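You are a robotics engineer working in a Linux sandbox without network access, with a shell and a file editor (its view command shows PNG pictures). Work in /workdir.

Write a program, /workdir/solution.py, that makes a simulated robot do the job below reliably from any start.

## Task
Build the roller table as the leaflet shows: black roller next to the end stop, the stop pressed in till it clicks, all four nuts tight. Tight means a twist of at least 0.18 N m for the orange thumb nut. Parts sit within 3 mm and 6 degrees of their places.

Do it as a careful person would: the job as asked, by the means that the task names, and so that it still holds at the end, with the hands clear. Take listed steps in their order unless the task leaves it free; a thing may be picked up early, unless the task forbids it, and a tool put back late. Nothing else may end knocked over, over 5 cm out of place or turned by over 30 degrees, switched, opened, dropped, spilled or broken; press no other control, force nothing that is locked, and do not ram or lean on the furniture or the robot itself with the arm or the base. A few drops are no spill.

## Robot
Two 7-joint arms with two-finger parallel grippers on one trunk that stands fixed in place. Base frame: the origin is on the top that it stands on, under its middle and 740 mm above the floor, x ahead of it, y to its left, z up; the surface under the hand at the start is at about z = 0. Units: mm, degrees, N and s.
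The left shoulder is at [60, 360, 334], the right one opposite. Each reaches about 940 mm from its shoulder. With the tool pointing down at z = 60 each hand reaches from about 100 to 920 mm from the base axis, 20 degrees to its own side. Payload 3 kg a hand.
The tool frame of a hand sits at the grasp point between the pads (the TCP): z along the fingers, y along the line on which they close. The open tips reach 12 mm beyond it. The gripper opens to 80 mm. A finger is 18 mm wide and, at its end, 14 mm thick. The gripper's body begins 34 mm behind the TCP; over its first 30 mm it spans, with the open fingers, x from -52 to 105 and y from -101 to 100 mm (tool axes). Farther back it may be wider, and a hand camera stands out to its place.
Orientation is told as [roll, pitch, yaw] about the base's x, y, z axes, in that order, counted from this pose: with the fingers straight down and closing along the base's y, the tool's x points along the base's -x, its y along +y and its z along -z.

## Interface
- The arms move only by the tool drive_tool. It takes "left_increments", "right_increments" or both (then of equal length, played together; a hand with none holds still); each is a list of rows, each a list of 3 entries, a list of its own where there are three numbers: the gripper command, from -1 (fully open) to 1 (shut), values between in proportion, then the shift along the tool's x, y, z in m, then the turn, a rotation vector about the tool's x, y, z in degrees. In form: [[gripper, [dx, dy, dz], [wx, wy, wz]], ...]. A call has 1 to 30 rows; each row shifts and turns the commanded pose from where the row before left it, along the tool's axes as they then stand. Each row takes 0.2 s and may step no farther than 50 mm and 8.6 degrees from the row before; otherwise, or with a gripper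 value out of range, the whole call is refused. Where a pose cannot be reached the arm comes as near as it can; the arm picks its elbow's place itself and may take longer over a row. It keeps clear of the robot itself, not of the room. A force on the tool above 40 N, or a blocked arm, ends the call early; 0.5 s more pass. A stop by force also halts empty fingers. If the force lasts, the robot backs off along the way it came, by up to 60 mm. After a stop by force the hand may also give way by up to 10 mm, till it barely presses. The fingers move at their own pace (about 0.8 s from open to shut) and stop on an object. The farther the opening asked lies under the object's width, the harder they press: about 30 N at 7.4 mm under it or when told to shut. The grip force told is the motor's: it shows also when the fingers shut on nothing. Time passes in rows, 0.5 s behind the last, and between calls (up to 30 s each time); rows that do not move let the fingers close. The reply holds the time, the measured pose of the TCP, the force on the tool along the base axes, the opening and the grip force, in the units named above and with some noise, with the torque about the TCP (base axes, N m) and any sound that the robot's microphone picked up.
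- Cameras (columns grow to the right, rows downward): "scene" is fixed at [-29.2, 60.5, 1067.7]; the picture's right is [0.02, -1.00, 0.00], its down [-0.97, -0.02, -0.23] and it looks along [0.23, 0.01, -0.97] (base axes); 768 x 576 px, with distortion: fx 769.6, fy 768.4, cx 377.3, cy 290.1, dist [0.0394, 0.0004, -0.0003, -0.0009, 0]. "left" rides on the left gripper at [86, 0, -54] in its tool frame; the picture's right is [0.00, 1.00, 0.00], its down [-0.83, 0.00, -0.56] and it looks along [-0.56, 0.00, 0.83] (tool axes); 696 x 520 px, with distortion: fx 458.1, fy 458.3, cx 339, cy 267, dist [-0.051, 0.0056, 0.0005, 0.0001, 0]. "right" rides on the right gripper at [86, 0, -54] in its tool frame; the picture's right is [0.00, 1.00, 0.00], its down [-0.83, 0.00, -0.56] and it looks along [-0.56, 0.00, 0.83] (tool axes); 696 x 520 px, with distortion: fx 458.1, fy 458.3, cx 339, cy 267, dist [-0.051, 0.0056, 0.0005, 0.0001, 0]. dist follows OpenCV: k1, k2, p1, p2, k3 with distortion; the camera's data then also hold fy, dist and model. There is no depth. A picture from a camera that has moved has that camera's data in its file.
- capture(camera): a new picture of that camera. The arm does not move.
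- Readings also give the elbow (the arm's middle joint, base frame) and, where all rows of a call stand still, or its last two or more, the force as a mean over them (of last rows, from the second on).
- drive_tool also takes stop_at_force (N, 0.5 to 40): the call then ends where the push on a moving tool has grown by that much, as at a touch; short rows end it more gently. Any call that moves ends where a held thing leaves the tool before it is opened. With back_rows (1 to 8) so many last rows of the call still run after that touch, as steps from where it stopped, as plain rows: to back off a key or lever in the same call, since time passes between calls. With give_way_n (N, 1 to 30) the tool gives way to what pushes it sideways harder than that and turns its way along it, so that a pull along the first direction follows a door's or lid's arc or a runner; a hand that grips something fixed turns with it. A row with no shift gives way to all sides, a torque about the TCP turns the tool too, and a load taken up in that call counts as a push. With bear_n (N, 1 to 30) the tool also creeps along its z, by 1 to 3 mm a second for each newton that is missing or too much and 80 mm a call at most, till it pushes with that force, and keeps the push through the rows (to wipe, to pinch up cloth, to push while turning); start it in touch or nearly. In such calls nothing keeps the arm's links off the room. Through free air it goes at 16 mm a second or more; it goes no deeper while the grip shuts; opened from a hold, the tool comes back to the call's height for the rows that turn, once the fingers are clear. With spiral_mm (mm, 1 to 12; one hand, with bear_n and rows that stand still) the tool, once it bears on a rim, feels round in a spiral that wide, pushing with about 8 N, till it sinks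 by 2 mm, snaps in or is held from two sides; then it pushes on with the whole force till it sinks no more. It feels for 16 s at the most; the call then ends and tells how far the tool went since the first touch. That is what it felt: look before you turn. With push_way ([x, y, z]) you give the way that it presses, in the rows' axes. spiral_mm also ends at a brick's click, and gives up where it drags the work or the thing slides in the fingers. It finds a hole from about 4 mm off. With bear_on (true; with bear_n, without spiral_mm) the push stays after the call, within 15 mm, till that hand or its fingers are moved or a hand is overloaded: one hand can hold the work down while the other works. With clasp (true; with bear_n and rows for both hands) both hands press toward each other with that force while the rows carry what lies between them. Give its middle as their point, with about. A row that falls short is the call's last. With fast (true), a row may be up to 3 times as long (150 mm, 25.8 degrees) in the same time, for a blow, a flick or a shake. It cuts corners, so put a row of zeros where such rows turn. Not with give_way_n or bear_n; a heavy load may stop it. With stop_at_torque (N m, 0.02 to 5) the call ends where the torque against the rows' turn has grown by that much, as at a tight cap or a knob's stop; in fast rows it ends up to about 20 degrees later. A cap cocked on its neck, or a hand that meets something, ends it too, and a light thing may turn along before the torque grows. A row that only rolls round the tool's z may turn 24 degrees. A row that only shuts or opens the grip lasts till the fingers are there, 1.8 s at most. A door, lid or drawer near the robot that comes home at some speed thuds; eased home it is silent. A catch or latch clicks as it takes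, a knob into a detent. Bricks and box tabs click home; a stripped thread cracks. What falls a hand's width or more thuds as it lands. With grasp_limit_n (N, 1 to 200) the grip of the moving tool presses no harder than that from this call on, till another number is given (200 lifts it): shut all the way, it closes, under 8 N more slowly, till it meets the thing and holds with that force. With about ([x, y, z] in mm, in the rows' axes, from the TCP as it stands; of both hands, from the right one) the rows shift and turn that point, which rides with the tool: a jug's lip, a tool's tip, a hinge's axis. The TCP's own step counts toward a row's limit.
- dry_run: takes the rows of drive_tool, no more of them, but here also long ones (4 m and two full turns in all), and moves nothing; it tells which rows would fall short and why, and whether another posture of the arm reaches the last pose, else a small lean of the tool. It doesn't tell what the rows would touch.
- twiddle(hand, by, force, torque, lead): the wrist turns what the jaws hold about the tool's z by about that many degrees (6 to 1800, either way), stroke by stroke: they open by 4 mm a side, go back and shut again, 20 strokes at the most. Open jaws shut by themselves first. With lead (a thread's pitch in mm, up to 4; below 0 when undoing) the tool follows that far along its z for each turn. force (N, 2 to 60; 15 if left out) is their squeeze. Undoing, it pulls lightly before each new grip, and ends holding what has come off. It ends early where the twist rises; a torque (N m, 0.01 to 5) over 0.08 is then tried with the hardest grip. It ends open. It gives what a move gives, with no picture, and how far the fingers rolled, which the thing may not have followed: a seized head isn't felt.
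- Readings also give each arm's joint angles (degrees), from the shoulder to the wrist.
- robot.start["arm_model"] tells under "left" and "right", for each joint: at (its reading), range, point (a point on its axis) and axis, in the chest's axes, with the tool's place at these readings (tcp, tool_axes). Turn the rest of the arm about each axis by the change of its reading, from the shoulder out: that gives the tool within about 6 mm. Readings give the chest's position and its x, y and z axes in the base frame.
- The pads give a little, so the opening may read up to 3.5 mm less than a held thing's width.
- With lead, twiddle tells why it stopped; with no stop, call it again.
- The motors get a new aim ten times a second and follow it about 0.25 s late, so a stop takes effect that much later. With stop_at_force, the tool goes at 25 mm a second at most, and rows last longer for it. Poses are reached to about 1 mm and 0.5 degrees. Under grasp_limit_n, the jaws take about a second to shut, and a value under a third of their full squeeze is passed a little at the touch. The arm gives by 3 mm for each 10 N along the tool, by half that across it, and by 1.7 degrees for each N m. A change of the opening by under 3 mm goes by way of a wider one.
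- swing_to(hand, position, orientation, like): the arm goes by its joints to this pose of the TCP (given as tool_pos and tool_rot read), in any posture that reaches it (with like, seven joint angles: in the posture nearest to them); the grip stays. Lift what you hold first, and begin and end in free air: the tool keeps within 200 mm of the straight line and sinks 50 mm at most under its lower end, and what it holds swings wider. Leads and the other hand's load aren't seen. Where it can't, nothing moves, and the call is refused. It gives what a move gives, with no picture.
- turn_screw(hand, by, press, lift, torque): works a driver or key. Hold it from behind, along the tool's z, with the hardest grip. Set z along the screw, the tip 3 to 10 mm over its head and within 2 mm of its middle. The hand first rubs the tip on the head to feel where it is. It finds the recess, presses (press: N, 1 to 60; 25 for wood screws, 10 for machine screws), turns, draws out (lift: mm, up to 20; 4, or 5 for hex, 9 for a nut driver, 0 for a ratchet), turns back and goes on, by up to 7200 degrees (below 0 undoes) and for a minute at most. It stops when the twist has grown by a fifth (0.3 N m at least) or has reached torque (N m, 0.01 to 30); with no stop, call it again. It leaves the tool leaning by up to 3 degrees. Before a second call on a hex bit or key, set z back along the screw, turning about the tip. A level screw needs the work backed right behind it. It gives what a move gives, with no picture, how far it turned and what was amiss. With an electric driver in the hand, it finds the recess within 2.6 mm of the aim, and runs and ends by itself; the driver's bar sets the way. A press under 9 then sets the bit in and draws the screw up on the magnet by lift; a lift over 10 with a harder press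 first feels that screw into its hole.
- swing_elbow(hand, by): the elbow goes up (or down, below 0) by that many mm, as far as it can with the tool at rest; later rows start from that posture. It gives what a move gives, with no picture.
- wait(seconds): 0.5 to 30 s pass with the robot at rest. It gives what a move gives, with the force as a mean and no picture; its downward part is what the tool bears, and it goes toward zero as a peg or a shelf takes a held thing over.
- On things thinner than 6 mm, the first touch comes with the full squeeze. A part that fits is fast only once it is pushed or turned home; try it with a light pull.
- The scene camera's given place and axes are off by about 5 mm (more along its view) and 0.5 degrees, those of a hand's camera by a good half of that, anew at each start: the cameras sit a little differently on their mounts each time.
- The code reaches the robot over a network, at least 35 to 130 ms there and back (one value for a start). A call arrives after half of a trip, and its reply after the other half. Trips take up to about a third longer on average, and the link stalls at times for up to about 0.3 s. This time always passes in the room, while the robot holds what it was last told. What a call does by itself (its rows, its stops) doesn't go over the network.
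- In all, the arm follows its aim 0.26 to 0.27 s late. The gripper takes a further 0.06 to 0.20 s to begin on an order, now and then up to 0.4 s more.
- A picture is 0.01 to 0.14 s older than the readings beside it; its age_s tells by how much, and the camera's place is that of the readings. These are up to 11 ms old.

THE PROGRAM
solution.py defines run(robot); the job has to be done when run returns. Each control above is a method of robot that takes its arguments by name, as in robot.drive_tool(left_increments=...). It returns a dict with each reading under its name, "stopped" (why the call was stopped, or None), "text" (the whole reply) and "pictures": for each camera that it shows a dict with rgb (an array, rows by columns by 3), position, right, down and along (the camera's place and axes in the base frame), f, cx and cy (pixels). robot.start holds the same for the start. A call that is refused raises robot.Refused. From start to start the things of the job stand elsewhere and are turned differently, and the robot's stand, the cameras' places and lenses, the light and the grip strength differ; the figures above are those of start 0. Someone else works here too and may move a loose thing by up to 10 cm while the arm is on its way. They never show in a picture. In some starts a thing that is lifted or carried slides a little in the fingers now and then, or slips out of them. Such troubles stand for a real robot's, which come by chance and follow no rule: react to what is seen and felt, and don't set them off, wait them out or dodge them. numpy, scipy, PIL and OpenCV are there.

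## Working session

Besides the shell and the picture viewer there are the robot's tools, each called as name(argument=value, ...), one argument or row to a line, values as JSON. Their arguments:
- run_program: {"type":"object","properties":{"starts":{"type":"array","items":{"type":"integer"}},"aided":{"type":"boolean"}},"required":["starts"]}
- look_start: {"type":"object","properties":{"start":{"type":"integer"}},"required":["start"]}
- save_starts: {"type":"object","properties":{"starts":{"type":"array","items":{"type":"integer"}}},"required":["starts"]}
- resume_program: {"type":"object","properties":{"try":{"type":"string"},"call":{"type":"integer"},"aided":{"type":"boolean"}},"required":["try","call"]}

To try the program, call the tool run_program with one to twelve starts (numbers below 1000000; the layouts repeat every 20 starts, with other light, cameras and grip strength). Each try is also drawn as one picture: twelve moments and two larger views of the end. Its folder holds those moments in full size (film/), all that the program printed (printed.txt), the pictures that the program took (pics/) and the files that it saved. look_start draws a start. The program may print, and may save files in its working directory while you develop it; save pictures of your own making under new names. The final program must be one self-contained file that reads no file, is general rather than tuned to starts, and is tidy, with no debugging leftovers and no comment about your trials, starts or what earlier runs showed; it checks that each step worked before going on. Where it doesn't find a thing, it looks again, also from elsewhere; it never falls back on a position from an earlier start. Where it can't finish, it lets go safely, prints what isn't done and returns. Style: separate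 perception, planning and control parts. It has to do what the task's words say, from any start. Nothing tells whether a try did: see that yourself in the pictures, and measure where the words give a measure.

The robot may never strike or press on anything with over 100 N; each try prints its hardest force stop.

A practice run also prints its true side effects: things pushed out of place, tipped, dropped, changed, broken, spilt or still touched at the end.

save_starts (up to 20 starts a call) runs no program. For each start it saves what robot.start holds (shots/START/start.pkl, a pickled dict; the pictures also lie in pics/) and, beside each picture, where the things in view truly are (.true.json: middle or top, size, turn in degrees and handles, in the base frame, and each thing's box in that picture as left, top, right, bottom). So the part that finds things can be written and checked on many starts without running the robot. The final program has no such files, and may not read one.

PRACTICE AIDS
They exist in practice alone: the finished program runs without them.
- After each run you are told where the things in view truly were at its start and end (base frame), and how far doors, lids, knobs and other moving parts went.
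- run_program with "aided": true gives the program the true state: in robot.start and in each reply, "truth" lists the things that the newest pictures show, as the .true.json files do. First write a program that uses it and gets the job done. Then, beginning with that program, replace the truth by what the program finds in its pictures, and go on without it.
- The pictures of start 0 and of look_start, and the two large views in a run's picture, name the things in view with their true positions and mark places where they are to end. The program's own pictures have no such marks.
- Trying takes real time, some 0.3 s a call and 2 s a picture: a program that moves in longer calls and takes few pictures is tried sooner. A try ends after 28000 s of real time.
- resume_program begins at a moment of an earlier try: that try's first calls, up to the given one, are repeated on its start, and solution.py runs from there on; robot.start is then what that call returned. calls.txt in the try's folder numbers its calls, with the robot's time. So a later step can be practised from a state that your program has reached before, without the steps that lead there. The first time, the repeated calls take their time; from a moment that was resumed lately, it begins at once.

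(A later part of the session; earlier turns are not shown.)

```bash
cd /workdir && cat dv.py exp_head.py mk.sh kin.py head.py; cat t3.py t4.py
```

```text
"""dev helpers: load the parts as one module, and make views from saved shots"""
import glob,pickle,sys
import numpy as np
np.set_printoptions(precision=2,suppress=True,linewidth=200)
src=''.join(open(f).read() for f in sorted(glob.glob('/workdir/src/p*.py')))
open('/tmp/sol_dev.py','w').write(src); sys.path.insert(0,'/tmp')
from sol_dev import *
from sm import montage
def views(path,cams=None):
    S=pickle.load(open(path,'rb')); cams=cams or {'left':Camera(),'right':Camera()}; V=[]
    for s in S:
        v=View(s['pic'],cams[s['hand']],pose(*s['pose']),s['gap']); v.rgb=s['pic']['rgb']; v.tag=s['tag']; v.hand=s['hand']; v.truth=s.get('truth'); V.append(v)
    return V,cams
def draw(v,things,others=(),scale=1.5,crop=False):
    im=cv2.resize(np.clip(v.image,0,255).astype(np.uint8),None,fx=scale,fy=scale,interpolation=cv2.INTER_CUBIC); A=[]
    for t in things:
        P,_=t.shape.outline(apply(inv(t.place),v.place[:3,3])); P=apply(t.place,P); P=P[v.shows(P,[o for o in others if o is not t])]
        for p in (v.project(P)+0.5)*scale-0.5:
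            x,y=np.round(p).astype(int); im[y:y+1+(scale<3),x:x+1+(scale<3)]=(0,255,255); A.append((x,y))
    if crop and A:
        a=np.maximum(np.min(A,0)-25,0);b=np.max(A,0)+25; im=im[a[1]:b[1],a[0]:b[0]]
    return im

import pickle
np.set_printoptions(precision=2,suppress=True,linewidth=200)
DOWN=np.diag([-1.,1,-1])
def tp(p,r,pi,y): return pose(p,Rotation.from_euler('xyz',[r,pi,y],degrees=True).as_matrix()@DOWN)
class A:
    def __init__(s,robot,h,gap=80):
        s.r=robot; s.h=h; s.last=robot.start; s.g=1-gap/40; s.cam=Camera(); s.shots=[]; s.cam.grey=np.array([125,122,118.])
        s.cam.mount=nudged(CAMERA_MOUNT,np.array({'left':[2.67,.39,2.09,.12,-.03,.01],'right':[2.64,1.12,4.27,-.36,.05,-.02]}[h]))
    @property
    def tool(s): return tp(s.last[s.h+'_tool_pos'],*s.last[s.h+'_tool_rot'])
    def show(s,tag=''):
        l=s.last;h=s.h
        extra=[x for x in l['text'].split('\n') if not x.startswith(('left_','right_','chest','clock','left joints','right joints','stops so far','stopped in'))]
        print(tag,l['clock'],l[h+'_tool_pos'],l[h+'_tool_rot'],'F',l[h+'_ft_force'],'T',l[h+'_ft_torque'],'gap',l[h+'_finger_gap'],l[h+'_grip_force'],(l['stopped'] or '')[:90],extra)
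    def go(s,*Ts,step=40,tstep=8,tag=None,**kw):
        rows=[]; a=s.tool
        for b in Ts:
            d=change_between(a,b); n=int(max(1,np.ceil(norm(d[:3])/step),np.ceil(norm(d[3:])/tstep)))
            for i in range(n): rows.append([s.g,(turn(d[3:],-i/n)@d[:3]/n/1000).tolist(),(d[3:]/n).tolist()])
            a=b
        s.rows(rows,tag,**kw)
    def rows(s,rows,tag=None,**kw):
        s.last=s.r.drive_tool(**{s.h+'_increments':rows},**kw)
        if tag is not None: s.show(tag)
    def grip(s,gap,tag=None,**kw):
        s.g=1-gap/40; s.rows([[s.g,[0,0,0],[0,0,0]]],tag,**kw)
    def look(s,tag=''):
        pic=s.r.capture(camera=s.h)['pictures'][s.h]; T=s.tool; gap=s.last[s.h+'_finger_gap']
        s.shots.append(dict(hand=s.h,tag=tag,pic=pic,pose=(T[:3,3],T[:3,:3]),gap=gap)); pickle.dump(s.shots,open('shots.pkl','wb'))
        return View(pic,s.cam,T,gap)
#!/bin/bash
cat src/p1_*.py src/p2_*.py src/p3_*.py exp_head.py $1 > solution.py
import numpy as np, pickle
from scipy.spatial.transform import Rotation as Rot
from scipy.optimize import least_squares
R0=np.diag([-1.,1,-1])
def rpy(r,p,y): return Rot.from_euler('xyz',[r,p,y],degrees=True).as_matrix()@R0
def rot(a,t):
    K=np.array([[0,-a[2],a[1]],[a[2],0,-a[0]],[-a[1],a[0],0]]); return np.eye(3)+np.sin(t)*K+(1-np.cos(t))*K@K
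class Kin:
    def __init__(s,start,h):
        m=start['arm_model'][h]; c=np.array(start['chest position'])
        s.at=np.array(m['at']); s.rng=np.array(m['range']); s.pt=np.array(m['point'])+c
        s.ax=np.array(m['axis']); s.ax/=np.linalg.norm(s.ax,axis=1)[:,None]
        s.tcp=np.array(m['tcp'])+c; s.R=np.array(m['tool_axes']).T
    def fk(s,q):
        R=np.eye(3); t=np.zeros(3); P=[];A=[]
        for i in range(7):
            P.append(R@s.pt[i]+t);A.append(R@s.ax[i])
            Ri=rot(s.ax[i],np.radians(q[i]-s.at[i])); t=t+R@(s.pt[i]-Ri@s.pt[i]); R=R@Ri
        return R@s.tcp+t,R@s.R,np.array(P),np.array(A)
    def ik(s,p,R,q,fix=None,it=60):
        q=np.array(q,float)
        for k in range(it):
            pp,RR,P,A=s.fk(q)
            e=np.r_[(p-pp)/300,Rot.from_matrix(R@RR.T).as_rotvec()]
            if np.linalg.norm(e)<1e-4: return q
            J=np.vstack([np.cross(A,pp-P).T/300,A.T])
            if fix is not None: J[:,fix]=0
            d=J.T@np.linalg.solve(J@J.T+1e-4*np.eye(6),e)
            d*=min(1,0.4/np.abs(d).max())
            q=np.clip(q+np.degrees(d),s.rng[:,0],s.rng[:,1])
        return None
if __name__=='__main__':
    st=pickle.load(open('shots/0/start.pkl','rb'))
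    K={h:Kin(st,h) for h in ('left','right')}
    print(K['left'].fk([-11.0, -64.8, 87.6, 173.8, 85.0, 65.5, -4.1])[0],'vs 239.9, 173.9, 110.0')
    print(K['right'].fk([2.9, 10.5, 48.1, 152.6, -21.7, 21.9, -19.1])[0],'vs 296.8, -19.5, 99.1')
    rng=np.random.default_rng(0)
    for h,p,yaw in [('right',(205,-286,18),0),('right',(205,-286,100),0),('right',(261,-231,18),0),('right',(233,-182,50),0),('left',(260,345,25),0),('left',(260,345,110),0),('left',(260,537,25),0),('left',(215,230,80),0),('left',(320,450,15),90),('left',(320,450,100),90)]:
        sols=[]
        for t in range(150):
            q=K[h].ik(np.array(p,float),rpy(0,0,yaw),rng.uniform(K[h].rng[:,0],K[h].rng[:,1]),it=40)
            if q is not None:
                m=np.minimum(q-K[h].rng[:,0],K[h].rng[:,1]-q)
                sols.append((m.min(),q))
        sols.sort(key=lambda x:-x[0])
        print(h,p,len(sols))
        for m,q in sols[:4]: print('   ',round(m),np.round(q),np.round(K[h].fk(q)[2][[3,4]]).tolist())
import numpy as np, pickle, os, json, time
from scipy.spatial.transform import Rotation as Rot
np.set_printoptions(precision=2,suppress=True,linewidth=200)
R0=np.diag([-1.,1,-1])
def rpy(r,p,y): return Rot.from_euler('xyz',[r,p,y],degrees=True).as_matrix()@R0
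def rot(a,t):
    K=np.array([[0,-a[2],a[1]],[a[2],0,-a[0]],[-a[1],a[0],0]]); return np.eye(3)+np.sin(t)*K+(1-np.cos(t))*K@K
class Kin:
    def __init__(s,start,h):
        m=start['arm_model'][h]; c=np.array(start['chest position'])
        s.at=np.array(m['at']); s.rng=np.array(m['range']); s.pt=np.array(m['point'])+c
        s.ax=np.array(m['axis']); s.ax/=np.linalg.norm(s.ax,axis=1)[:,None]
        s.tcp=np.array(m['tcp'])+c; s.R=np.array(m['tool_axes']).T
    def fk(s,q):
        R=np.eye(3); t=np.zeros(3); P=[];A=[]
        for i in range(7):
            P.append(R@s.pt[i]+t);A.append(R@s.ax[i])
            Ri=rot(s.ax[i],np.radians(q[i]-s.at[i])); t=t+R@(s.pt[i]-Ri@s.pt[i]); R=R@Ri
        return R@s.tcp+t,R@s.R,np.array(P),np.array(A)
    def ik(s,p,R,q,fix=None,it=60):
        q=np.array(q,float)
        for k in range(it):
            pp,RR,P,A=s.fk(q)
            e=np.r_[(p-pp)/300,Rot.from_matrix(R@RR.T).as_rotvec()]
            if np.linalg.norm(e)<1e-4: return q
            J=np.vstack([np.cross(A,pp-P).T/300,A.T])
            if fix is not None: J[:,fix]=0
            d=J.T@np.linalg.solve(J@J.T+1e-4*np.eye(6),e)
            d*=min(1,0.4/np.abs(d).max())
            q=np.clip(q+np.degrees(d),s.rng[:,0],s.rng[:,1])
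        return None
class B:
    def __init__(s,robot):
        s.r=robot; s.last=robot.start; s.g={'left':-1,'right':-1}; s.K={h:Kin(robot.start,h) for h in s.g}; s.shots=[]
    def pose(s,h): return np.array(s.last[h+'_tool_pos']), rpy(*s.last[h+'_tool_rot'])
    def std(s,h,p,R):
        sh=s.K[h].pt[0]; az=np.degrees(np.arctan2(p[1]-sh[1],p[0]-sh[0]))*s.K[h].ax[0][2]
        return s.K[h].ik(np.array(p,float),R,[az,0,0,130,0,50,0],fix=2)
    def go(s,h,p,R,step=40,quiet=False,**kw):
        p0,Ra=s.pose(h); p=np.array(p,float)
        rv=Rot.from_matrix(Ra.T@R).as_rotvec()
        n=int(max(1,np.ceil(np.linalg.norm(p-p0)/step),np.ceil(np.degrees(np.linalg.norm(rv))/8)))
        rows=[]
        for i in range(n):
            Ri=Ra@Rot.from_rotvec(rv*i/n).as_matrix()
            rows.append([s.g[h],(Ri.T@(p-p0)/n/1000).tolist(),np.degrees(rv/n).tolist()])
        s.last=s.r.drive_tool(**{h+'_increments':rows},**kw)
        pp,RR=s.pose(h); q=s.std(h,p,R)
        if not quiet: print('go',h,p.round(),'err',pp-p,np.degrees(Rot.from_matrix(RR@R.T).as_rotvec()),s.last['stopped'],np.round(s.last[h+'_joint angles']),None if q is None else q.round())
    def rows(s,h,rows,**kw):
        s.last=s.r.drive_tool(**{h+'_increments':rows},**kw); s.show(h)
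    def show(s,h,tag=''):
        l=s.last
        extra=[x for x in l['text'].split('\n') if not x.startswith(('left_','right_','chest','clock','left joints','right joints','stops so far','stopped in'))]
        print(tag,l['clock'],l[h+'_tool_pos'],l[h+'_tool_rot'],'F',l[h+'_ft_force'],'T',l[h+'_ft_torque'],'gap',l[h+'_finger_gap'],l[h+'_grip_force'],(l['stopped'] or '')[:70],extra)
    def shot(s,h,tag=''):
        pic=s.r.capture(camera=h)['pictures'][h]
        s.shots.append(dict(hand=h,tag=tag,pic=pic,pose=s.pose(h),gap=s.last[h+'_finger_gap'],q=s.last[h+'_joint angles'])); pickle.dump(s.shots,open('shots.pkl','wb'))
    def view(s,h,target,dist,R,tag=''):
        c=np.array(target,float)-dist*(R@np.array([-0.56,0,0.83]))
        s.go(h,c-R@np.array([86,0,-54.]),R); s.r.wait(seconds=0.5); s.last=s.r.wait(seconds=0.5); s.shot(h,tag)
    def grip(s,h,gap,n=1,**kw):
        s.g[h]=1-gap/40; s.rows(h,[[s.g[h],[0,0,0],[0,0,0]]]*n,**kw)
    def fine(s,h,p,R,**kw):
        s.go(h,p,R,quiet=True,**kw)
        for k in range(3):
            if np.abs(s.pose(h)[0]-p).max()<0.45 or s.last['stopped']: break
            s.go(h,p,R,quiet=True)
        print('fine',k,np.array(p),s.pose(h)[0]-p,np.degrees(Rot.from_matrix(s.pose(h)[1]@R.T).as_rotvec()),np.round(s.last[h+'_joint angles']),s.last['stopped'])
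    def shift(s,h,d,n=1,**kw):
        R=s.pose(h)[1]; s.rows(h,[[s.g[h],(R.T@np.array(d,float)/n/1000).tolist(),[0,0,0]]]*n,**kw)
FY=-90.37
def FP(u,v,z): return np.array([296.75,124.16,0])+Rot.from_euler('z',FY,degrees=True).apply([u,v,z])
from dv import *
import time
cal={}
for s in (2,4,6,8,9,10,12):
    V,c=views(f'runs/007_start{s}/shots.pkl'); out=[]
    for h,hi,fr in (('left',1,(2,3,4)),('right',9,(10,11,12))):
        t0=time.time(); F=find_frame(V[hi]); t1=time.time()
        G=calibrate(c[h],[V[i] for i in (hi,*fr)],F) if F is not None else None
        if G is None: print(s,h,'FAIL',F); continue
        fz=fit(FRAME,G,[V[i] for i in fr],(1,1,2,.3,.3,.3))
        print(s,h,F[:2,3],round(yaw_of(F),2),'->',apply(G,(13.5,0,0))[:2],round(yaw_of(G),2),change_between(CAMERA_MOUNT,c[h].mount),round(fz.support,2),change_between(G,fz.place)[2:5],round(t1-t0,1),round(time.time()-t1,1))
    cal[s]=(c['left'].mount,c['right'].mount,G)
pickle.dump(cal,open('cal.pkl','wb'))
from dv import *
import time
cal=pickle.load(open('cal.pkl','rb')); ims=[]
NM={'silver roller':SILVER,'black brake roller':BLACK,'purple guide rail':RAIL,'orange thumb nut':NUT,'pink end stop':STOP}
for s in (2,4,6,8,9,10,12):
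    V,c=views(f'runs/007_start{s}/shots.pkl'); c['left'].mount,c['right'].mount,G=cal[s]
    for i in (0,5,8,13):
        v=V[i]; t0=time.time(); found=[]
        for sh in (RAIL,STOP,NUT,BLACK,SILVER): found+=find_parts(v,sh,[Thing(FRAME,G)]+found)
        tr=[t for t in v.truth if t['name'] in NM]; out=[]; used=set()
        for f in found:
            m=[(norm(f.middle[:2]-t['centre'][:2]),k) for k,t in enumerate(tr) if NM[t['name']] is f.shape]
            if m and min(m)[0]<6: k=min(m)[1]; used.add(k); out.append(f"{f.shape.name[:3]} {min(m)[0]:.1f}"+(f"/{(yaw_of(f.place)-tr[k]['yaw']+45)%90-45:.0f}" if f.shape is not NUT else '')+('' if f.middle[2]>f.shape.rest+4 else ' LOW'))
            else: out.append(f"FALSE {f.shape.name} {f.middle.round()}")
        print(s,i,round(time.time()-t0,1),', '.join(out),'| missed',[(t['name'][:6],t['centre'][:2]) for k,t in enumerate(tr) if k not in used])
```

View /workdir/start0/pics/000_scene.png

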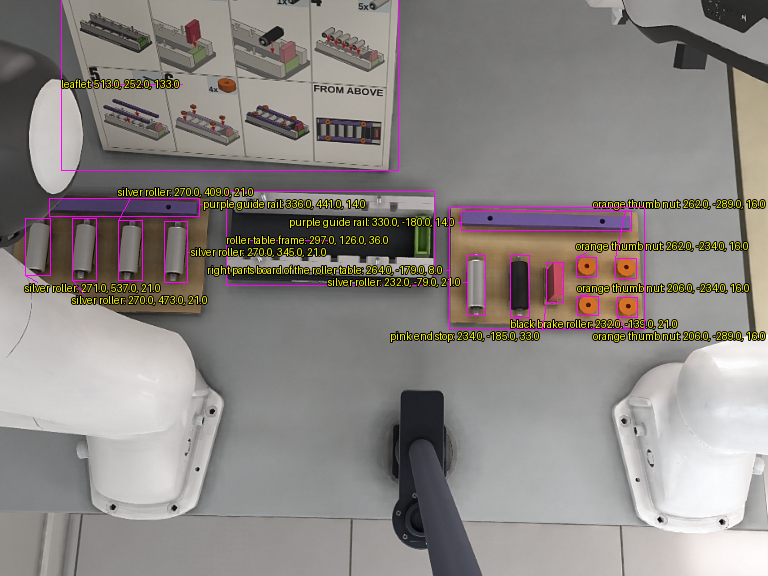

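```bash
cd /workdir && cat e2.py e3.py | head -150; ls runs; ls runs/010_start0 runs/010_start0/pics | head -40; python -c "
import pickle
st=pickle.load(open('shots/0/start.pkl','rb'))
print(st['arm_model']['left']); print(st['arm_model']['right']); print(st.keys()); print(st['text'])"
```

```text
def run(robot):
    a=A(robot,'left',0); a.last=robot.wait(seconds=0.5); a.show()
    F=at(296.75,124.16+15.5,0,-90.37); held=pose((0,0,0),turn(X,180))
    def measure(tag):
        nonlocal F
        v=a.look(tag); h=fit(NUT,v.tool@held,[v],(4,.3,4,0,2,0)); oth=[Thing(NUT,h.place)]
        f=fit(FRAME,F,[v],(6,6,0,0,0,4),oth); F=f.place
        print(tag,'held',change_between(v.tool@held,h.place),'nut in frame',(inv(F)@h.place)[:3,3],'frame',F[:3,3],yaw_of(F)); return h.place
    a.go(raised(a.tool,12))
    N=measure('hover')
    S=apply(F,(80,-44,0)); off=a.tool[:3,3]-N[:3,3]
    goal=tp([S[0]+off[0],S[1]+off[1],84],0,0,0)
    for k in range(4):
        a.go(pose((2,2,3))@goal,goal); e=a.tool[:3,3]-goal[:3,3]; print('err',e)
        if norm(e[:2])<0.25: break
    measure('centred')
    a.go(raised(a.tool,-10),step=1,stop_at_force=3,tag='down'); measure('touch')
    a.rows([[1,[0,0,0],[0,0,0]]]*5,'bear',bear_n=5); measure('bear')
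    a.rows([[1,[0,0,0],[0,0,20]]]*4,'turn',bear_n=4)
    c=a.tool[:3,3].copy(); z0=c[2]; total=80
    def tq(n=3): 
        t=[]
        for i in range(n): a.last=robot.wait(seconds=0.5); t.append(a.last['left_ft_torque'][2])
        return np.round(t,2)
    def back():
        a.grip(33); y=yaw_of(a.tool@spin(Y,180)); n=int(np.ceil((65-y)/24))
        a.rows([[a.g,[0,0,0],[0,0,-(65-y)/n]]]*n)
        a.go(tp([c[0],c[1],z0-(total-80)/360],0,0,65))
    for k in range(24):
        back(); p=a.tool[:3,3]-c; a.grip(0); y0=a.last['left_tool_rot'][2]; f=a.last['left_ft_force']
        if total<1850: a.rows([[1,[0,0,0],[0,0,24]]]*6,stop_at_torque=0.12)
        else: a.rows([[1,[0,0,0],[0,0,6]]]*24,stop_at_torque=0.08)
        total+=y0-a.last['left_tool_rot'][2]; print(k,a.last['clock'],round(total),p,f,a.last['left_ft_force'],a.last['left_ft_torque'],a.last['left_finger_gap'],(a.last['stopped'] or '')[:60])
        if a.last['stopped'] and total>1850: break
    print(tq()); measure('seat')
    for k in range(14):
        a.rows([[1,[0,0,0],[0,0,2]]]*2); t=tq(); print(a.last['left_tool_rot'],t,a.last['left_ft_force'],a.last['left_finger_gap'],a.last.get('heard'))
        if abs(t.mean())>0.42: break
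    measure('tight'); a.grip(35,'open'); measure('open')
    a.grip(0)
    for k in range(8):
        a.rows([[1,[0,0,0],[0,0,1]]]*2); t=tq(2); print(a.last['left_tool_rot'],t)
        if abs(t.mean())>0.4: break
    measure('again')
def run(robot):
    L=A(robot,'left'); R=A(robot,'right')
    L.go(raised(L.tool,60)); R.last=L.last; R.go(raised(R.tool,60))
    L.last=R.last; L.go(tp([380,150,330],0,0,0),tag='L'); L.grip(26)
    R.last=L.last
    cam=pose((380,-170,390),np.array([[-1,0,0],[0,0,-1],[0,1,0.]]).T@np.diag([-1,-1,1])@np.diag([1,1,1]))
    cam=pose((380,-170,390),np.array([[-1,0,0],[0,0,1],[0,1,0.]]).T)
    print(np.linalg.det(cam[:3,:3]))
    T=cam@inv(CAMERA_MOUNT); R.go(T,tag='R'); out=[]
    for yaw in (0,90,45):
        L.last=R.last; L.go(tp([380,150,330],0,0,yaw),tag='L'); R.last=L.last; R.look(str(yaw)); out.append(L.tool)
    pickle.dump(out,open('left.pkl','wb'))
002_start0
003_start0
004_start0
005_start0
006_start0
007_start10
007_start12
007_start2
007_start4
007_start6
007_start8
007_start9
008_start0
009_start0
010_start0
011_start0
runs/010_start0:
calls.txt
film
film.png
pics
printed.txt
shots.pkl
solution.py

runs/010_start0/pics:
185_left.json
185_left.png
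187_left.json
187_left.png
189_left.json
189_left.png
191_left.json
191_left.png
280_left.json
280_left.png
341_left.json
341_left.png
343_left.json
343_left.png
370_left.json
370_left.png
{'at': [4.02, 5.36, 1.4, 117.92, -0.16, 56.71, 5.49], 'range': [[-164.0, 164.0], [-99.0, 99.0], [-164.0, 164.0], [6.0, 174.0], [-164.0, 164.0], [-33.0, 179.0], [-209.0, 119.0]], 'point': [[60.0, 360.0, 0.0], [60.0, 360.0, 0.0], [89.5, 357.9, 314.7], [171.2, 350.2, 306.9], [535.8, 315.2, 165.2], [535.8, 315.2, 165.2], [623.4, 306.8, 58.2]], 'axis': [[0.0, 0.0, -1.0], [0.0701, 0.9975, 0.0], [-0.0932, 0.0066, -0.9956], [0.0944, 0.9955, -0.0023], [-0.8321, 0.0802, 0.5488], [0.0959, 0.9954, 0.0], [-0.0001, 0.0, 1.0]], 'slides': [False, False, False, False, False, False, False], 'tcp': [623.5, 306.8, -41.8], 'tool_axes': [[-1.0, 0.0002, -0.0001], [0.0002, 1.0, 0.0], [0.0001, 0.0, -1.0]]}
{'at': [6.22, -13.25, 6.44, 142.43, 1.9, 50.76, 11.29], 'range': [[-164.0, 164.0], [-99.0, 99.0], [-164.0, 164.0], [6.0, 174.0], [-164.0, 164.0], [-33.0, 179.0], [-209.0, 119.0]], 'point': [[60.0, -360.0, 0.0], [60.0, -360.0, 0.0], [-12.0, -367.8, 307.6], [66.3, -350.0, 326.4], [408.6, -278.9, 147.4], [408.6, -278.9, 147.4], [494.9, -261.7, 40.4]], 'axis': [[0.0, 0.0, 1.0], [-0.1083, 0.9941, 0.0], [-0.2279, -0.0248, 0.9734], [-0.2162, 0.976, -0.0257], [0.7595, 0.1516, -0.6326], [-0.1957, 0.9807, 0.0], [0.0, -0.0001, -1.0]], 'slides': [False, False, False, False, False, False, False], 'tcp': [494.9, -261.7, -59.6], 'tool_axes': [[-1.0, 0.0, 0.0], [0.0, 1.0, -0.0001], [0.0, -0.0001, -1.0]]}
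dict_keys(['stopped', 'text', 'clock', 'left_tool_pos', 'left_tool_rot', 'left_ft_force', 'left_ft_torque', 'left_finger_gap', 'left_grip_force', 'left_joint angles', 'left_elbow', 'right_tool_pos', 'right_tool_rot', 'right_ft_force', 'right_ft_torque', 'right_finger_gap', 'right_grip_force', 'right_joint angles', 'right_elbow', 'chest position', 'chest axes', 'pictures', 'arm_model'])
clock: 0.0
left_tool_pos: [623.5, 306.7, 292.0]
left_tool_rot: [0.0, 0.0, 0.0]
left_ft_force: [-0.5, -0.3, 0.1]
left_ft_torque: [-0.04, -0.01, 0.0]
left_finger_gap: 80.0
left_grip_force: 0.0
left_joint angles: [4.0, 5.4, 1.4, 117.9, -0.2, 56.7, 5.5]
left_elbow: [171.2, 351.0, 639.0]
right_tool_pos: [494.8, -261.8, 274.4]
right_tool_rot: [0.0, 0.0, 0.0]
right_ft_force: [0.0, -0.5, -0.3]
right_ft_torque: [-0.01, -0.03, -0.02]
right_finger_gap: 80.2
right_grip_force: 0.0
right_joint angles: [6.2, -13.3, 6.4, 142.4, 1.9, 50.8, 11.3]
right_elbow: [66.5, -349.7, 661.1]
chest position: [-0.1, -0.1, 334.2]
chest axes: [[1.0, 0.0, 0.0], [0.0, 1.0, 0.0], [0.0, 0.0, 1.0]]
```

```bash
cd /workdir && for r in 002 003 004 005 006; do echo "== $r"; sed -n '/^def run/,$p' runs/${r}_start0/solution.py | cut -c1-220 | head -50; done 2>/dev/null | head -170
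```

```text
== 002
def run(robot):
    print(os.getcwd(),os.listdir('.'))
    print(dir(robot))
    print(robot.start.get('truth'))
    b=B(robot)
    b.go('left',[420,250,340],rpy(0,0,0))
    print(b.last['text'])
    r=robot.capture(camera='left'); print(r['text'], list(r))
    b.go('left',[330,330,260],rpy(0,-15,0)); robot.capture(camera='left')
    b.go('left',[330,170,260],rpy(0,-15,0)); robot.capture(camera='left')
    b.go('left',[300,126,250],rpy(0,20,0)); robot.capture(camera='left')
    b.go('left',[300,126,150],rpy(0,0,0)); robot.capture(camera='left')
    b.go('left',[300,60,110],rpy(0,0,0)); robot.capture(camera='left')
    b.go('left',[240,60,110],rpy(0,0,0)); robot.capture(camera='left')
    b.go('left',[240,200,110],rpy(0,0,0)); robot.capture(camera='left')
    b.go('left',[280,440,150],rpy(0,0,0)); robot.capture(camera='left')
    b.go('left',[270,440,70],rpy(0,0,0)); robot.capture(camera='left')
    b.go('left',[270,440,200],rpy(0,0,0))
    b.go('right',[260,-180,150],rpy(0,0,0)); robot.capture(camera='right')
    b.go('right',[230,-140,90],rpy(0,0,0)); robot.capture(camera='right')
    b.go('right',[210,-260,60],rpy(0,0,0)); robot.capture(camera='right')
    b.go('right',[230,-200,120],rpy(0,0,0))
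    b.go('right',[230,-185,110],rpy(0,0,80)); robot.capture(camera='right')
    b.go('right',[297,0,130],rpy(0,0,80)); robot.capture(camera='right')
    b.go('right',[297,-20,100],rpy(0,0,90)); robot.capture(camera='right')
    robot.capture(camera='scene')
== 003
def run(robot):
    b=B(robot); T={t['name']:t for t in robot.start['truth']}
    F=np.array(T['roller table frame']['centre']); F[2]=45
    h='left'
    p,R=b.pose(h); b.go(h,[p[0],p[1],360],R); b.go(h,[480,200,360],R)
    for d,r,pi,y,off in [(290,0,34,0,0),(240,0,10,0,0),(230,0,10,-50,0),(230,0,10,45,-30),(230,0,20,-90,-60),(170,0,30,0,-90),(170,0,30,0,90),(170,0,0,0,-90)]:
        b.view(h,F+[0,off,0],d,rpy(r,pi,y),'frame')
    b.show(h)
    for k in range(3): b.rows(h,[[-1,[0,0,0],[0,0,0]]])
    for k in range(3): b.rows(h,[[-1,[0.0005,0,0],[0,0,0]]])
    b.rows(h,[[-1,[0,0.04,0],[0,0,0]]]*2)
    for k in range(3): b.rows(h,[[-1,[0,0,0],[0,0,0]]])
    b.view(h,[260,-180,20],300,rpy(0,34,0),'rboard')
    b.view(h,[235,-130,20],190,rpy(0,34,0),'rboard')
    b.view(h,[235,-130,20],160,rpy(0,0,0),'rboard')
    b.view(h,[235,-260,20],160,rpy(0,10,0),'rboard')
    b.view(h,[235,-160,20],190,rpy(0,10,-70),'rboard')
    b.view(h,[330,-180,20],220,rpy(0,10,-70),'rboard')
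    b.view(h,F,290,rpy(0,34,0),'frame')
    b.view(h,[290,440,20],300,rpy(0,34,0),'lboard')
    b.view(h,[290,400,20],190,rpy(0,34,0),'lboard')
    b.go(h,[350,440,200],rpy(0,20,0)); b.go(h,[400,520,330],rpy(0,0,0))
    h='right'
    p,R=b.pose(h); b.go(h,[400,-150,300],R)
    for d,r,pi,y,off in [(290,0,34,0,0),(240,0,10,0,0),(230,0,10,-50,0),(230,0,10,45,0),(230,0,20,90,0),(170,0,0,90,-90),(170,0,0,90,60)]:
        b.view(h,F+[0,off,0],d,rpy(r,pi,y),'frame')
    b.go(h,[400,-150,200],rpy(0,0,0))
    for g in (-1,-0.5,0,0.5,1):
        b.rows(h,[[g,[0,0,0],[0,0,0]]]); b.shot(h,'fingers')
== 004
def run(robot):
    b=B(robot); h='left'
    b.go('right',[380,-600,300],rpy(0,0,-30))
    p,R=b.pose(h); b.go(h,[p[0],p[1],360],R); b.go(h,[450,100,340],R)
    b.go(h,[300,-120,150],R); V=rpy(0,0,-0.37)
    for k in range(10): b.shift(h,[0.3,0,0])
    for k in range(6): b.shift(h,[0,0,-0.3])
    for k in range(6): b.rows(h,[[-1,[0,0,0],[0,0,0.15]]])
    print('STOP'); b.grip(h,36)
    b.fine(h,[234,-185,90],V); b.shot(h,'pre'); b.fine(h,[234,-185,50],V); b.shot(h,'at'); b.grip(h,0); b.shot(h,'held')
    b.shift(h,[0,0,60],3); b.shot(h,'lift')
    b.fine(h,FP(126.5,0,110),V); b.fine(h,FP(126.5,0,92),V); b.shot(h,'over')
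    b.shift(h,[0,0,-40],20,stop_at_force=5); b.shot(h,'touch')
    for k in range(8):
        b.shift(h,[0,0,-2],2,stop_at_force=25)
        if b.last['stopped'] or b.last['left_ft_force'][2]>28: break
    b.shot(h,'in'); b.grip(h,30); b.shift(h,[0,0,50],2); b.shot(h,'out')
    print('BLACK'); b.grip(h,42)
    b.fine(h,[232,-139,100],V); b.fine(h,[232,-139,21.5],V); b.shot(h,'at'); b.grip(h,0); b.shot(h,'held'); b.shift(h,[0,0,80],3)
    b.fine(h,FP(84.5,0,100),V); b.fine(h,FP(84.5,0,60),V); b.shot(h,'over')
    b.shift(h,[0,0,-22],11,stop_at_force=5); b.shot(h,'touch'); b.grip(h,29); b.shift(h,[0,0,50],2); b.shot(h,'out')
    print('SILVER'); b.grip(h,42)
    b.fine(h,[232,-79,100],V); b.fine(h,[232,-79,27],V); b.shot(h,'at'); b.grip(h,0); b.shot(h,'held'); b.shift(h,[0,0,80],3)
    b.fine(h,FP(44.5,0,100),V); b.fine(h,FP(44.5,0,65),V); b.shot(h,'over')
    b.shift(h,[0,0,-22],11,stop_at_force=5); b.shot(h,'touch'); b.grip(h,28); b.shift(h,[0,0,50],2); b.shot(h,'out')
    print('TILT'); b.grip(h,42); T=rpy(0,30,-0.37)
    b.go(h,[320,200,110],T); b.go(h,[320,345,110],T); b.fine(h,[270,345,80],T);  b.fine(h,[270,345,22],T); b.shot(h,'at'); b.grip(h,0); b.shot(h,'held'); b.shift(h,[0,0,80],3)
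    b.fine(h,FP(4.5,0,100),T); b.fine(h,FP(4.5,0,62),T); b.shot(h,'over')
    b.shift(h,[0,0,-22],11,stop_at_force=5); b.shot(h,'touch'); b.grip(h,28); b.shift(h,[0,0,50],2); b.shot(h,'out')
    b.view(h,FP(40,0,45),220,rpy(0,34,0),'end')
== 005
def run(robot):
    b=B(robot); h='left'
    b.go('right',[380,-600,300],rpy(0,0,-30))
    p,R=b.pose(h); b.go(h,[p[0],p[1],360],R); b.go(h,[450,100,340],R)
    b.go(h,[300,-120,150],R); V=rpy(0,0,-0.37)
    print('STOP'); b.grip(h,36)
    b.go(h,[234,-185,90],V); b.fine(h,[234,-185,50],V); b.grip(h,0)
    b.shift(h,[0,0,60],3)
    b.go(h,FP(126.5,0,110),V); b.fine(h,FP(126.5,0,89),V)
    b.shift(h,[0,0,-30],15,stop_at_force=20); b.shot(h,'in'); b.grip(h,30); b.shift(h,[0,0,50],2)
    print('BLACK'); b.grip(h,42)
    b.go(h,[232,-139,100],V); b.fine(h,[232,-139,29.3],V); b.grip(h,0); b.shot(h,'held'); b.shift(h,[0,0,80],3)
    L=rpy(-12,0,-0.37); off=L@np.array([0,0,-8.])
    b.go(h,FP(84.5,0,95)+off,L); b.fine(h,FP(84.5,0,58)+off,L); b.shot(h,'over')
    b.shift(h,[0,0,-22],11,stop_at_force=5); b.shot(h,'touch'); b.grip(h,29); b.shift(h,[0,8,50],2); b.shot(h,'out')
    print('SILVER'); b.grip(h,42)
    b.go(h,[232,-79,110],V); b.fine(h,[232,-79,29.3],V); b.grip(h,0); b.shot(h,'held'); b.shift(h,[0,0,80],3)
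    b.go(h,FP(44.5,0,110),V); b.fine(h,FP(44.5,0,66),V); b.shot(h,'over')
    b.shift(h,[0,0,-22],11,stop_at_force=5); b.shot(h,'touch'); b.grip(h,28.5); b.shift(h,[0,0,50],2); b.shot(h,'out')
    T=rpy(0,30,-0.37)
    for k,c in enumerate([(270,345),(270,409),(270.5,473),(271,537)]):
        print('TILT'); b.grip(h,42)
        b.go(h,[300,200,110],T,quiet=True); b.go(h,[*c,100],T);  b.fine(h,[*c,32],T); b.grip(h,0); k or b.shot(h,'held'); b.shift(h,[10,0,80],3)
        b.go(h,FP(4.5-40*k,0,110),T); b.fine(h,FP(4.5-40*k,0,69),T); k or b.shot(h,'over')
        b.shift(h,[0,0,-22],11,stop_at_force=5); b.shot(h,'touch'); b.grip(h,28.5); b.shift(h,[0,0,50],2)
    b.view(h,FP(0,0,45),260,rpy(0,34,0),'end')
    print('RAIL'); b.grip(h,40); W=rpy(0,0,-90)
    b.go(h,[330,-176,120],W); b.fine(h,[330.5,-176,22.5],W); b.grip(h,0); b.shot(h,'held'); b.shift(h,[0,0,90],3)
    W=rpy(0,0,FY)
    b.go(h,FP(-19.5,-44,112),W); b.fine(h,FP(-19.5,-44,90),W); b.shot(h,'over')
    b.shift(h,[0,0,-30],15,stop_at_force=6); b.shot(h,'touch'); b.grip(h,28.5); b.shift(h,[0,0,50],2); b.shot(h,'out')
    print('NUT'); b.grip(h,42)
    b.go(h,[280,0,130],V);b.go(h,[262,-234,100],V); b.fine(h,[262,-234,22],V); b.grip(h,0); b.shot(h,'held'); b.shift(h,[0,0,90],3)
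    b.go(h,FP(64.5,-44,112),V); b.fine(h,FP(64.5,-44,90),V); b.shot(h,'over')
    b.shift(h,[0,0,-12],12,stop_at_force=4); b.shot(h,'touch')
    for k in range(4):
        b.last=robot.twiddle(hand=h,by=1080,force=15,torque=0.25,lead=1.0); b.show(h); print(b.last[h+'_joint angles'],[k for k in b.last if not k.startswith(('left','right'))])
    b.shot(h,'tw')
== 006
def run(robot):
    b=B(robot); h='right'
    b.go('left',[450,480,340],rpy(0,0,0))
    b.go(h,[400,-100,200],rpy(0,0,0))
    c=np.array([300.,60,130]); b.last=robot.swing_to(hand=h,position=c.tolist(),orientation=[0,0,0],like=b.std(h,c,rpy(0,0,0)).tolist()); b.show(h); print(b.last[h+'_joint angles'])
    rng=np.random.default_rng(1); log=[]; R=rpy(0,0,0)
    def step(d,n=1,w=0,**kw):
        nonlocal c,R
        d=np.array(d,float); c=c+d
        b.last=robot.drive_tool(**{h+'_increments':[[-1,(R.T@d/n/1000).tolist(),[0,0,0]]]*n+[[-1,[0,0,0],[0,0,0]]]*w},**kw)
        print(c,np.array(b.last[h+'_tool_pos'])-c,b.last[h+'_tool_rot'],b.last[h+'_joint angles'],b.last['clock'])
    for k in range(8): step([0.25,0,0])
    for k in range(8): step([0,0.25,0])
    for k in range(4): step([-0.25,0,0])
    print('vertical')
    for k in range(4): step([0,0,-5],5)
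    for k in range(3): step([0,0,-5],5,stop_at_force=5)
    for k in range(3): step([0,0,20],1)
    print('random')
    for k in range(8): step(rng.uniform(-8,8,3),1,2)
    r=robot.dry_run(right_increments=[[-1,[0,-0.2,0],[0,0,0]],[-1,[0.1,-0.15,0.1],[0,0,0]],[-1,[0,0,-0.1],[0,0,0]]]); print(r)
    b.go(h,[260,-150,110],rpy(0,0,0))
    b.go(h,[330,-100,150],rpy(0,0,0)); print(b.last[h+'_elbow'])
    b.last=robot.swing_elbow(hand=h,by=200); b.show(h); print(b.last[h+'_joint angles'],b.last[h+'_elbow'])
    b.go(h,[280,-260,100],rpy(0,35,0));b.go(h,[205,-286,60],rpy(0,35,27)); b.show(h)
    b.go(h,[330,-200,150],rpy(0,20,0))
    b.go(h,[300,-700,330],rpy(0,0,-50)); h='left'
    b.go(h,[350,100,340],rpy(0,0,0));b.go(h,[260,-150,150],rpy(0,0,0)); b.go(h,[261,-286,110],rpy(0,0,0));b.show(h); b.go(h,[205,-286,70],rpy(0,0,0)); b.show(h)
```

```bash
cd /workdir && for r in 002 003 004 005; do echo "== $r"; grep -n -i "reach\|short\|own\|itself" runs/${r}_start0/printed.txt | cut -c1-330 | head -14; done
```

```text
== 002
== 003
== 004
== 005
100: 173.6 [262.8, -233.8, 84.8] [-0.4, 0.0, -0.4] F [0.3, 0.1, 0.0] T [0.0, -0.03, -0.03] gap 25.3 29.9  ['left hand out of reach, approached as far as the arm can: row 3 (row 3: the arm would meet the other arm; short by 28.0 mm and 0.0 degrees)']
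```

```bash
cd /workdir && tail -22 runs/006_start0/printed.txt | cut -c1-420; sed -n 92,104p runs/005_start0/printed.txt | cut -c1-330
```

```text
[306.05  68.8  149.48] [ 0.15 -0.4   0.12] [0.0, 0.0, -0.1] [59.4, 8.5, 0.7, 138.6, -0.1, 32.9, 60.3] 41.5
[303.33  73.41 146.33] [ 0.07 -0.11  0.67] [0.0, 0.0, -0.1] [59.7, 9.3, 0.9, 138.1, -0.2, 32.7, 60.9] 42.7
[302.58  67.56 144.78] [-0.38 -0.86 -0.58] [0.0, 0.0, -0.1] [59.5, 8.8, 0.9, 139.3, -0.2, 31.9, 60.6] 43.9
[297.84  63.76 148.79] [-0.24  0.14 -0.39] [0.0, 0.0, -0.1] [59.6, 7.6, 1.0, 140.2, -0.2, 32.2, 60.9] 45.1
[294.33  63.52 156.48] [-0.13 -0.12 -0.68] [0.0, 0.0, -0.1] [59.8, 6.3, 1.3, 140.5, -0.2, 33.2, 61.3] 46.3
{'stopped': None, 'text': 'right hand would fall short: row 2, 3 (row 2: joint 4 at its end (1 is at the shoulder); short by 132.0 mm and 0.0 degrees; another posture of the arm reaches the last pose)', 'right hand would fall short': 'row 2, 3 (row 2: joint 4 at its end (1 is at the shoulder); short by 132.0 mm and 0.0 degrees; another posture of the arm reaches the last pose)', 'pictures': {}}
go right [ 260. -150.  110.] err [ 1.2 -1.1  1.1] [0.3 0.  0. ] None [ 84. -17. -51. 174. -38.  21.  71.] None
go right [ 330. -100.  150.] err [-0.9  0.7 -0.5] [-0.1  0.2 -0.1] None [ 95. -13. -55. 160. -22.  30.  60.] [ 44.  -8.   0. 161.   0.  28.  44.]
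[132.2, -380.4, 653.5]
 51.9 [329.3, -99.1, 149.4] [-0.5, 0.1, 0.0] F [-0.1, -0.7, 0.6] T [0.02, 0.01, 0.04] gap 80.2 0.0  ['right hand out of reach, approached as far as the arm can: row 1']
[74.8, -9.6, -32.9, 160.2, -11.5, 28.7, 52.4] [108.7, -358.9, 658.3]
go right [ 280. -260.  100.] err [0.3 1.2 0.3] [ 0.57 -0.1  -0.  ] None [ 70.  -3. -53. 162.  10.  54.   9.] [ 18.  -2.   0. 162.  13.  54.   8.]
go right [ 205. -286.   60.] err [ 0.7 -1.8 -1. ] [-0.21  0.23  0.16] None [ 73.   0. -47. 173.  -0.  42.   0.] [ 27.  -0.   0. 173.   0.  42.   0.]
 54.9 [205.7, -287.8, 59.0] [-0.1, 35.3, 27.1] F [-0.5, 0.0, 0.8] T [-0.01, -0.01, 0.0] gap 80.2 0.0  []
go right [ 330. -200.  150.] err [-1.2 -0.1 -1.3] [-0.47  0.   -0.13] None [ 71. -14. -46. 160.  -2.  49.  29.] [ 27. -10.   0. 159.  12.  50.  18.]
go right [ 300. -700.  330.] err [ 0.  -0.9  0.2] [ 0.4  -0.32  0.2 ] None [ 13. -47. -59. 140. -40.  74.  28.] [-55. -23.   0. 143.   0.  60.  -5.]
go left [350. 100. 340.] err [-1.3  0.2 -1.1] [0.2 0.  0. ] None [ 14. -32.  25. 146.  14.  64.  30.] [ 42. -28.   0. 146.  -0.  62.  42.]
go left [ 260. -150.  150.] err [ 0.1 -0.6  1.2] [0. 0. 0.] None [ 26.  21.  42. 127. -22.  39.  84.] [ 69.  16.   0. 128.  -0.  37.  69.]
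go left [ 261. -286.  110.] err [0.  0.7 0.1] [ 0.3  0.1 -0. ] None [ 44.  44.  33.  96. -30.  50.  90.] [73. 38.  0. 97. -0. 45. 73.]
 67.1 [261.0, -285.3, 110.1] [0.3, 0.1, 0.0] F [0.3, 0.2, 0.1] T [-0.03, -0.05, -0.02] gap 80.0 0.0  []
go left [ 205. -286.   70.] err [36.5 -0.4 27. ] [-0.4 -0.1 -0. ] None [ 45.  45.  34.  97. -32.  47.  93.] [ 77.  40.   0. 100.  -0.  39.  77.]
 68.0 [241.5, -286.4, 97.0] [-0.4, -0.1, 0.0] F [-0.4, 0.7, -0.1] T [-0.01, -0.08, -0.01] gap 80.0 0.0  ["left hand out of reach, approached as far as the arm can: row 1 (row 1: the arm would meet the robot's body; short by 12.0 mm and 0.0 degrees)"]
 160.4 [253.3, 144.1, 84.4] [-0.1, 0.3, -90.4] F [0.7, -0.5, 1.2] T [0.07, 0.01, 0.01] gap 28.3 0.0  []
 161.4 [253.4, 143.9, 136.0] [0.1, 0.0, -90.4] F [0.4, -0.2, 0.2] T [0.0, 0.0, 0.02] gap 28.3 0.2  []
NUT
 162.5 [253.3, 143.9, 135.8] [0.0, 0.1, -90.4] F [-0.3, -0.5, 0.3] T [0.0, -0.02, 0.01] gap 42.3 0.0  []
go left [280.   0. 130.] err [ 0.4 -0.3 -1.2] [0.   0.   0.07] None [-35. -22. 100. 150.  42.  34.  28.] [ 59.   2.   0. 152.  -0.  26.  58.]
go left [ 262. -234.  100.] err [-0.4  8.5  1.3] [ 0.2  -0.   -0.03] None [-92. -32. 162. 111.  15.  39.  61.] [ 71.  32.   0. 110.  -0.  38.  71.]
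fine 0 [ 262 -234   22] [-0.2  0.2 -0.4] [ 0.    0.1  -0.03] [-84. -46. 155. 106.  32.  35.  51.] None
 171.9 [262.3, -233.7, 21.7] [-0.4, 0.0, -0.4] F [0.3, 0.3, -0.6] T [0.01, 0.03, -0.01] gap 25.3 29.9  []
 173.6 [262.8, -233.8, 84.8] [-0.4, 0.0, -0.4] F [0.3, 0.1, 0.0] T [0.0, -0.03, -0.03] gap 25.3 29.9  ['left hand out of reach, approached as far as the arm can: row 3 (row 3: the arm would meet the other arm; short by 28.0 mm and 0.0 degrees)']
go left [252.  60. 112.] err [-1.13 -0.65  0.3 ] [ 0.3   0.1  -0.13] None [-65.   6. 118. 164. -17.  21.  69.] [ 57.  -3.   0. 164.  -0.  19.  57.]
fine 2 [252.33  59.95  90.  ] [-0.63  0.45  0.4 ] [0.   0.1  0.07] [-56.  -4. 116. 164.  13.  15.  48.] None
 182.0 [252.5, 59.5, 84.2] [0.0, 0.1, -0.2] F [0.0, -1.9, 0.4] T [-0.06, -0.01, -0.02] gap 25.3 29.8 stopped in row 9 (left hand): the force on the tool changed by as much []
 205.2 [251.5, 59.0, 81.2] [-0.3, 0.2, -60.0] F [0.1, -0.4, 0.6] T [0.01, -0.02, 0.04] gap 5.3 15.3 the grip shut on nothing ['fingers rolled: 240.0', 'strokes: 2', 'stopped: the grip shut on nothing']
```

```bash
cd /workdir && for r in runs/007* runs/008* runs/010*; do echo $r $(stat -c '%y' $r/solution.py $r/printed.txt $r/shots.pkl $r/film.png | cut -c12-19) $(tail -1 $r/calls.txt | cut -c1-80); done; tail -45 runs/010_start0/printed.txt | cut -c1-220
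```

```text
runs/007_start10 01:14:29 01:14:30 01:15:41 00:00:00 41 45.1 s capture
runs/007_start12 01:14:06 01:14:06 01:15:22 00:00:00 41 45.0 s capture
runs/007_start2 01:14:31 01:14:31 01:15:45 00:00:00 41 44.1 s capture
runs/007_start4 01:14:06 01:14:07 01:15:18 00:00:00 41 41.5 s capture
runs/007_start6 01:14:30 01:14:31 01:15:44 00:00:00 41 42.2 s capture
runs/007_start8 01:14:05 01:14:06 01:15:18 00:00:00 41 44.4 s capture
runs/007_start9 01:14:06 01:14:07 01:15:18 00:00:00 41 42.3 s capture
runs/008_start0 01:18:52 01:23:03 01:23:05 00:00:00 170 186.9 s capture
runs/010_start0 01:30:02 01:36:20 01:36:20 00:00:00 328 383.1 s capture
bear held [ 0.35 -0.11  0.21 -0.   -2.56  0.  ] nut in frame [ 80.02 -44.31  77.91] frame [296.96 139.6   -0.  ] -90.43006747667509
turn 181.2 [252.3, 59.6, 77.4] [-0.2, 0.4, -80.2] F [-5.7, 4.0, 8.9] T [0.02, -0.01, -0.01] gap 25.0 30.0  []
0 188.4 224 [0.  0.5 0.1] [0.3, 0.5, 0.0] [-3.3, -1.7, -0.5] [-0.01, 0.01, 0.02] 24.8 
1 195.2 369 [0.2 0.5 0.1] [-1.3, 0.8, 0.4] [0.0, 5.3, 3.2] [0.09, -0.03, -0.04] 23.7 
2 202.5 513 [-0.4 -0.6 -1.7] [-1.4, 1.3, -0.6] [-1.9, 8.1, 3.6] [0.04, 0.01, 0.03] 24.7 
3 209.6 657 [-0.4 -0.2 -1.1] [-1.4, 0.4, 0.4] [0.1, 1.0, -0.1] [0.02, -0.04, -0.01] 25.1 
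4 216.2 801 [ 0.   0.1 -1.3] [0.4, -0.2, 0.3] [-0.9, 0.8, 1.5] [-0.02, -0.16, 0.0] 24.9 
5 223.3 946 [ 0.  -0.1 -1.6] [-0.4, 0.7, 0.0] [0.0, 5.1, 1.8] [0.02, -0.01, -0.01] 24.4 
6 230.5 1090 [ 1.   0.5 -2. ] [-4.3, 0.8, 0.7] [1.1, 3.5, 0.4] [0.0, -0.04, -0.04] 23.5 
7 237.8 1234 [-0.6 -0.1 -2.4] [1.6, -0.5, -0.2] [1.4, 1.4, -1.0] [-0.03, 0.01, 0.01] 24.7 
8 244.4 1378 [-0.2 -0.3 -3.1] [-2.8, 1.6, 0.5] [-0.2, 2.9, -0.2] [0.06, -0.03, -0.02] 25.2 
9 251.2 1522 [ 0.1  0.  -3.1] [-2.5, 0.9, -0.3] [0.7, -0.2, 0.2] [0.05, -0.04, 0.0] 25.1 
10 258.3 1666 [ 0.   0.2 -4.3] [-2.0, 0.7, -0.5] [-5.0, 4.6, 0.7] [0.02, 0.0, 0.0] 24.7 
11 265.3 1811 [ 0.1  0.5 -4.7] [-1.9, 1.0, -0.3] [-1.7, 3.0, -0.1] [0.22, -0.1, -0.02] 23.6 
12 272.7 1955 [ 0.2  0.  -4.7] [-2.7, 1.1, 0.0] [-1.5, 4.2, 2.2] [0.06, -0.05, 0.0] 24.3 
13 284.0 2099 [-1.3 -0.2 -5.3] [0.6, -0.5, -0.4] [0.5, 3.9, 1.8] [0.0, -0.01, 0.02] 25.0 
14 291.4 2139 [-0.1  0.  -5.5] [-1.9, 1.1, 0.1] [0.5, 0.7, -0.1] [-0.04, -0.07, 0.02] 25.1 stopped in row 8 (left hand): the torque grew by the amount 
[-0.04 -0.04 -0.01]
seat held [-0.3  -0.13  0.45 -0.    0.34  0.  ] nut in frame [ 79.98 -44.37  72.55] frame [297.04 139.6    0.  ] -90.53344677889687
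[-0.3, 0.1, 20.8] [0.08 0.09 0.1 ] [-0.3, -0.1, 0.4] 25.1 None
[-0.3, 0.1, 17.0] [0.14 0.19 0.13] [-0.7, 0.2, 1.0] 25.1 None
[-0.3, 0.1, 13.2] [0.21 0.19 0.17] [-0.2, 0.0, 0.5] 25.1 None
[-0.3, 0.1, 9.3] [0.18 0.14 0.16] [0.5, 0.1, 0.5] 25.1 None
[-0.3, 0.1, 5.2] [0.2  0.25 0.2 ] [-0.2, 0.0, -0.5] 25.1 None
[-0.2, 0.1, 1.1] [0.22 0.18 0.17] [-0.2, -0.3, 0.9] 25.2 None
[-0.2, 0.1, -2.8] [0.18 0.16 0.23] [0.5, -0.6, 0.3] 25.1 None
[-0.2, 0.1, -7.0] [0.11 0.09 0.08] [-0.3, -0.4, 0.7] 25.0 None
[-0.2, 0.1, -11.0] [0.07 0.09 0.09] [1.7, -0.4, 0.3] 24.9 None
[-0.1, 0.1, -15.0] [ 0.02 -0.03  0.  ] [-1.9, 1.0, -0.1] 24.2 None
[-0.3, 0.0, -19.5] [-0.1  -0.1  -0.09] [0.9, -0.7, -0.3] 23.6 None
[-0.3, 0.0, -22.6] [0.22 0.28 0.27] [1.3, -1.0, 1.7] 23.4 None
[-0.1, 0.0, -26.7] [0.38 0.33 0.32] [-0.7, -0.7, 1.9] 23.8 None
[0.1, -0.1, -30.7] [0.28 0.26 0.24] [2.6, 1.9, 2.1] 24.2 None
tight held [ 0.07 -0.32  0.65  0.    0.04  0.  ] nut in frame [ 79.7  -44.31  72.35] frame [297.02 139.91  -0.  ] -90.51249098246386
open 356.2 [251.9, 60.3, 71.7] [0.1, -0.1, -31.2] F [-0.2, -0.3, 0.5] T [-0.01, -0.01, -0.02] gap 35.2 0.2  []
open held [ 0.17 -0.27  0.57 -0.   -1.68  0.  ] nut in frame [ 79.76 -44.43  72.27] frame [297.05 139.97  -0.  ] -90.52071707583102
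[0.1, -0.2, -32.7] [0.34 0.32]
[0.2, -0.2, -34.7] [0.26 0.32]
[0.1, -0.2, -36.9] [0.19 0.21]
[-0.1, -0.2, -38.7] [0.3  0.24]
[0.1, -0.2, -40.7] [0.23 0.2 ]
[0.1, -0.3, -42.9] [0.2  0.19]
[0.1, 0.1, -45.1] [0.16 0.15]
[0.0, -0.2, -47.1] [0.23 0.22]
again held [-0.1  -0.23  0.34  0.   -0.61 -0.  ] nut in frame [ 80.05 -44.03  72.04] frame [296.84 139.69  -0.  ] -90.5570237328007
```

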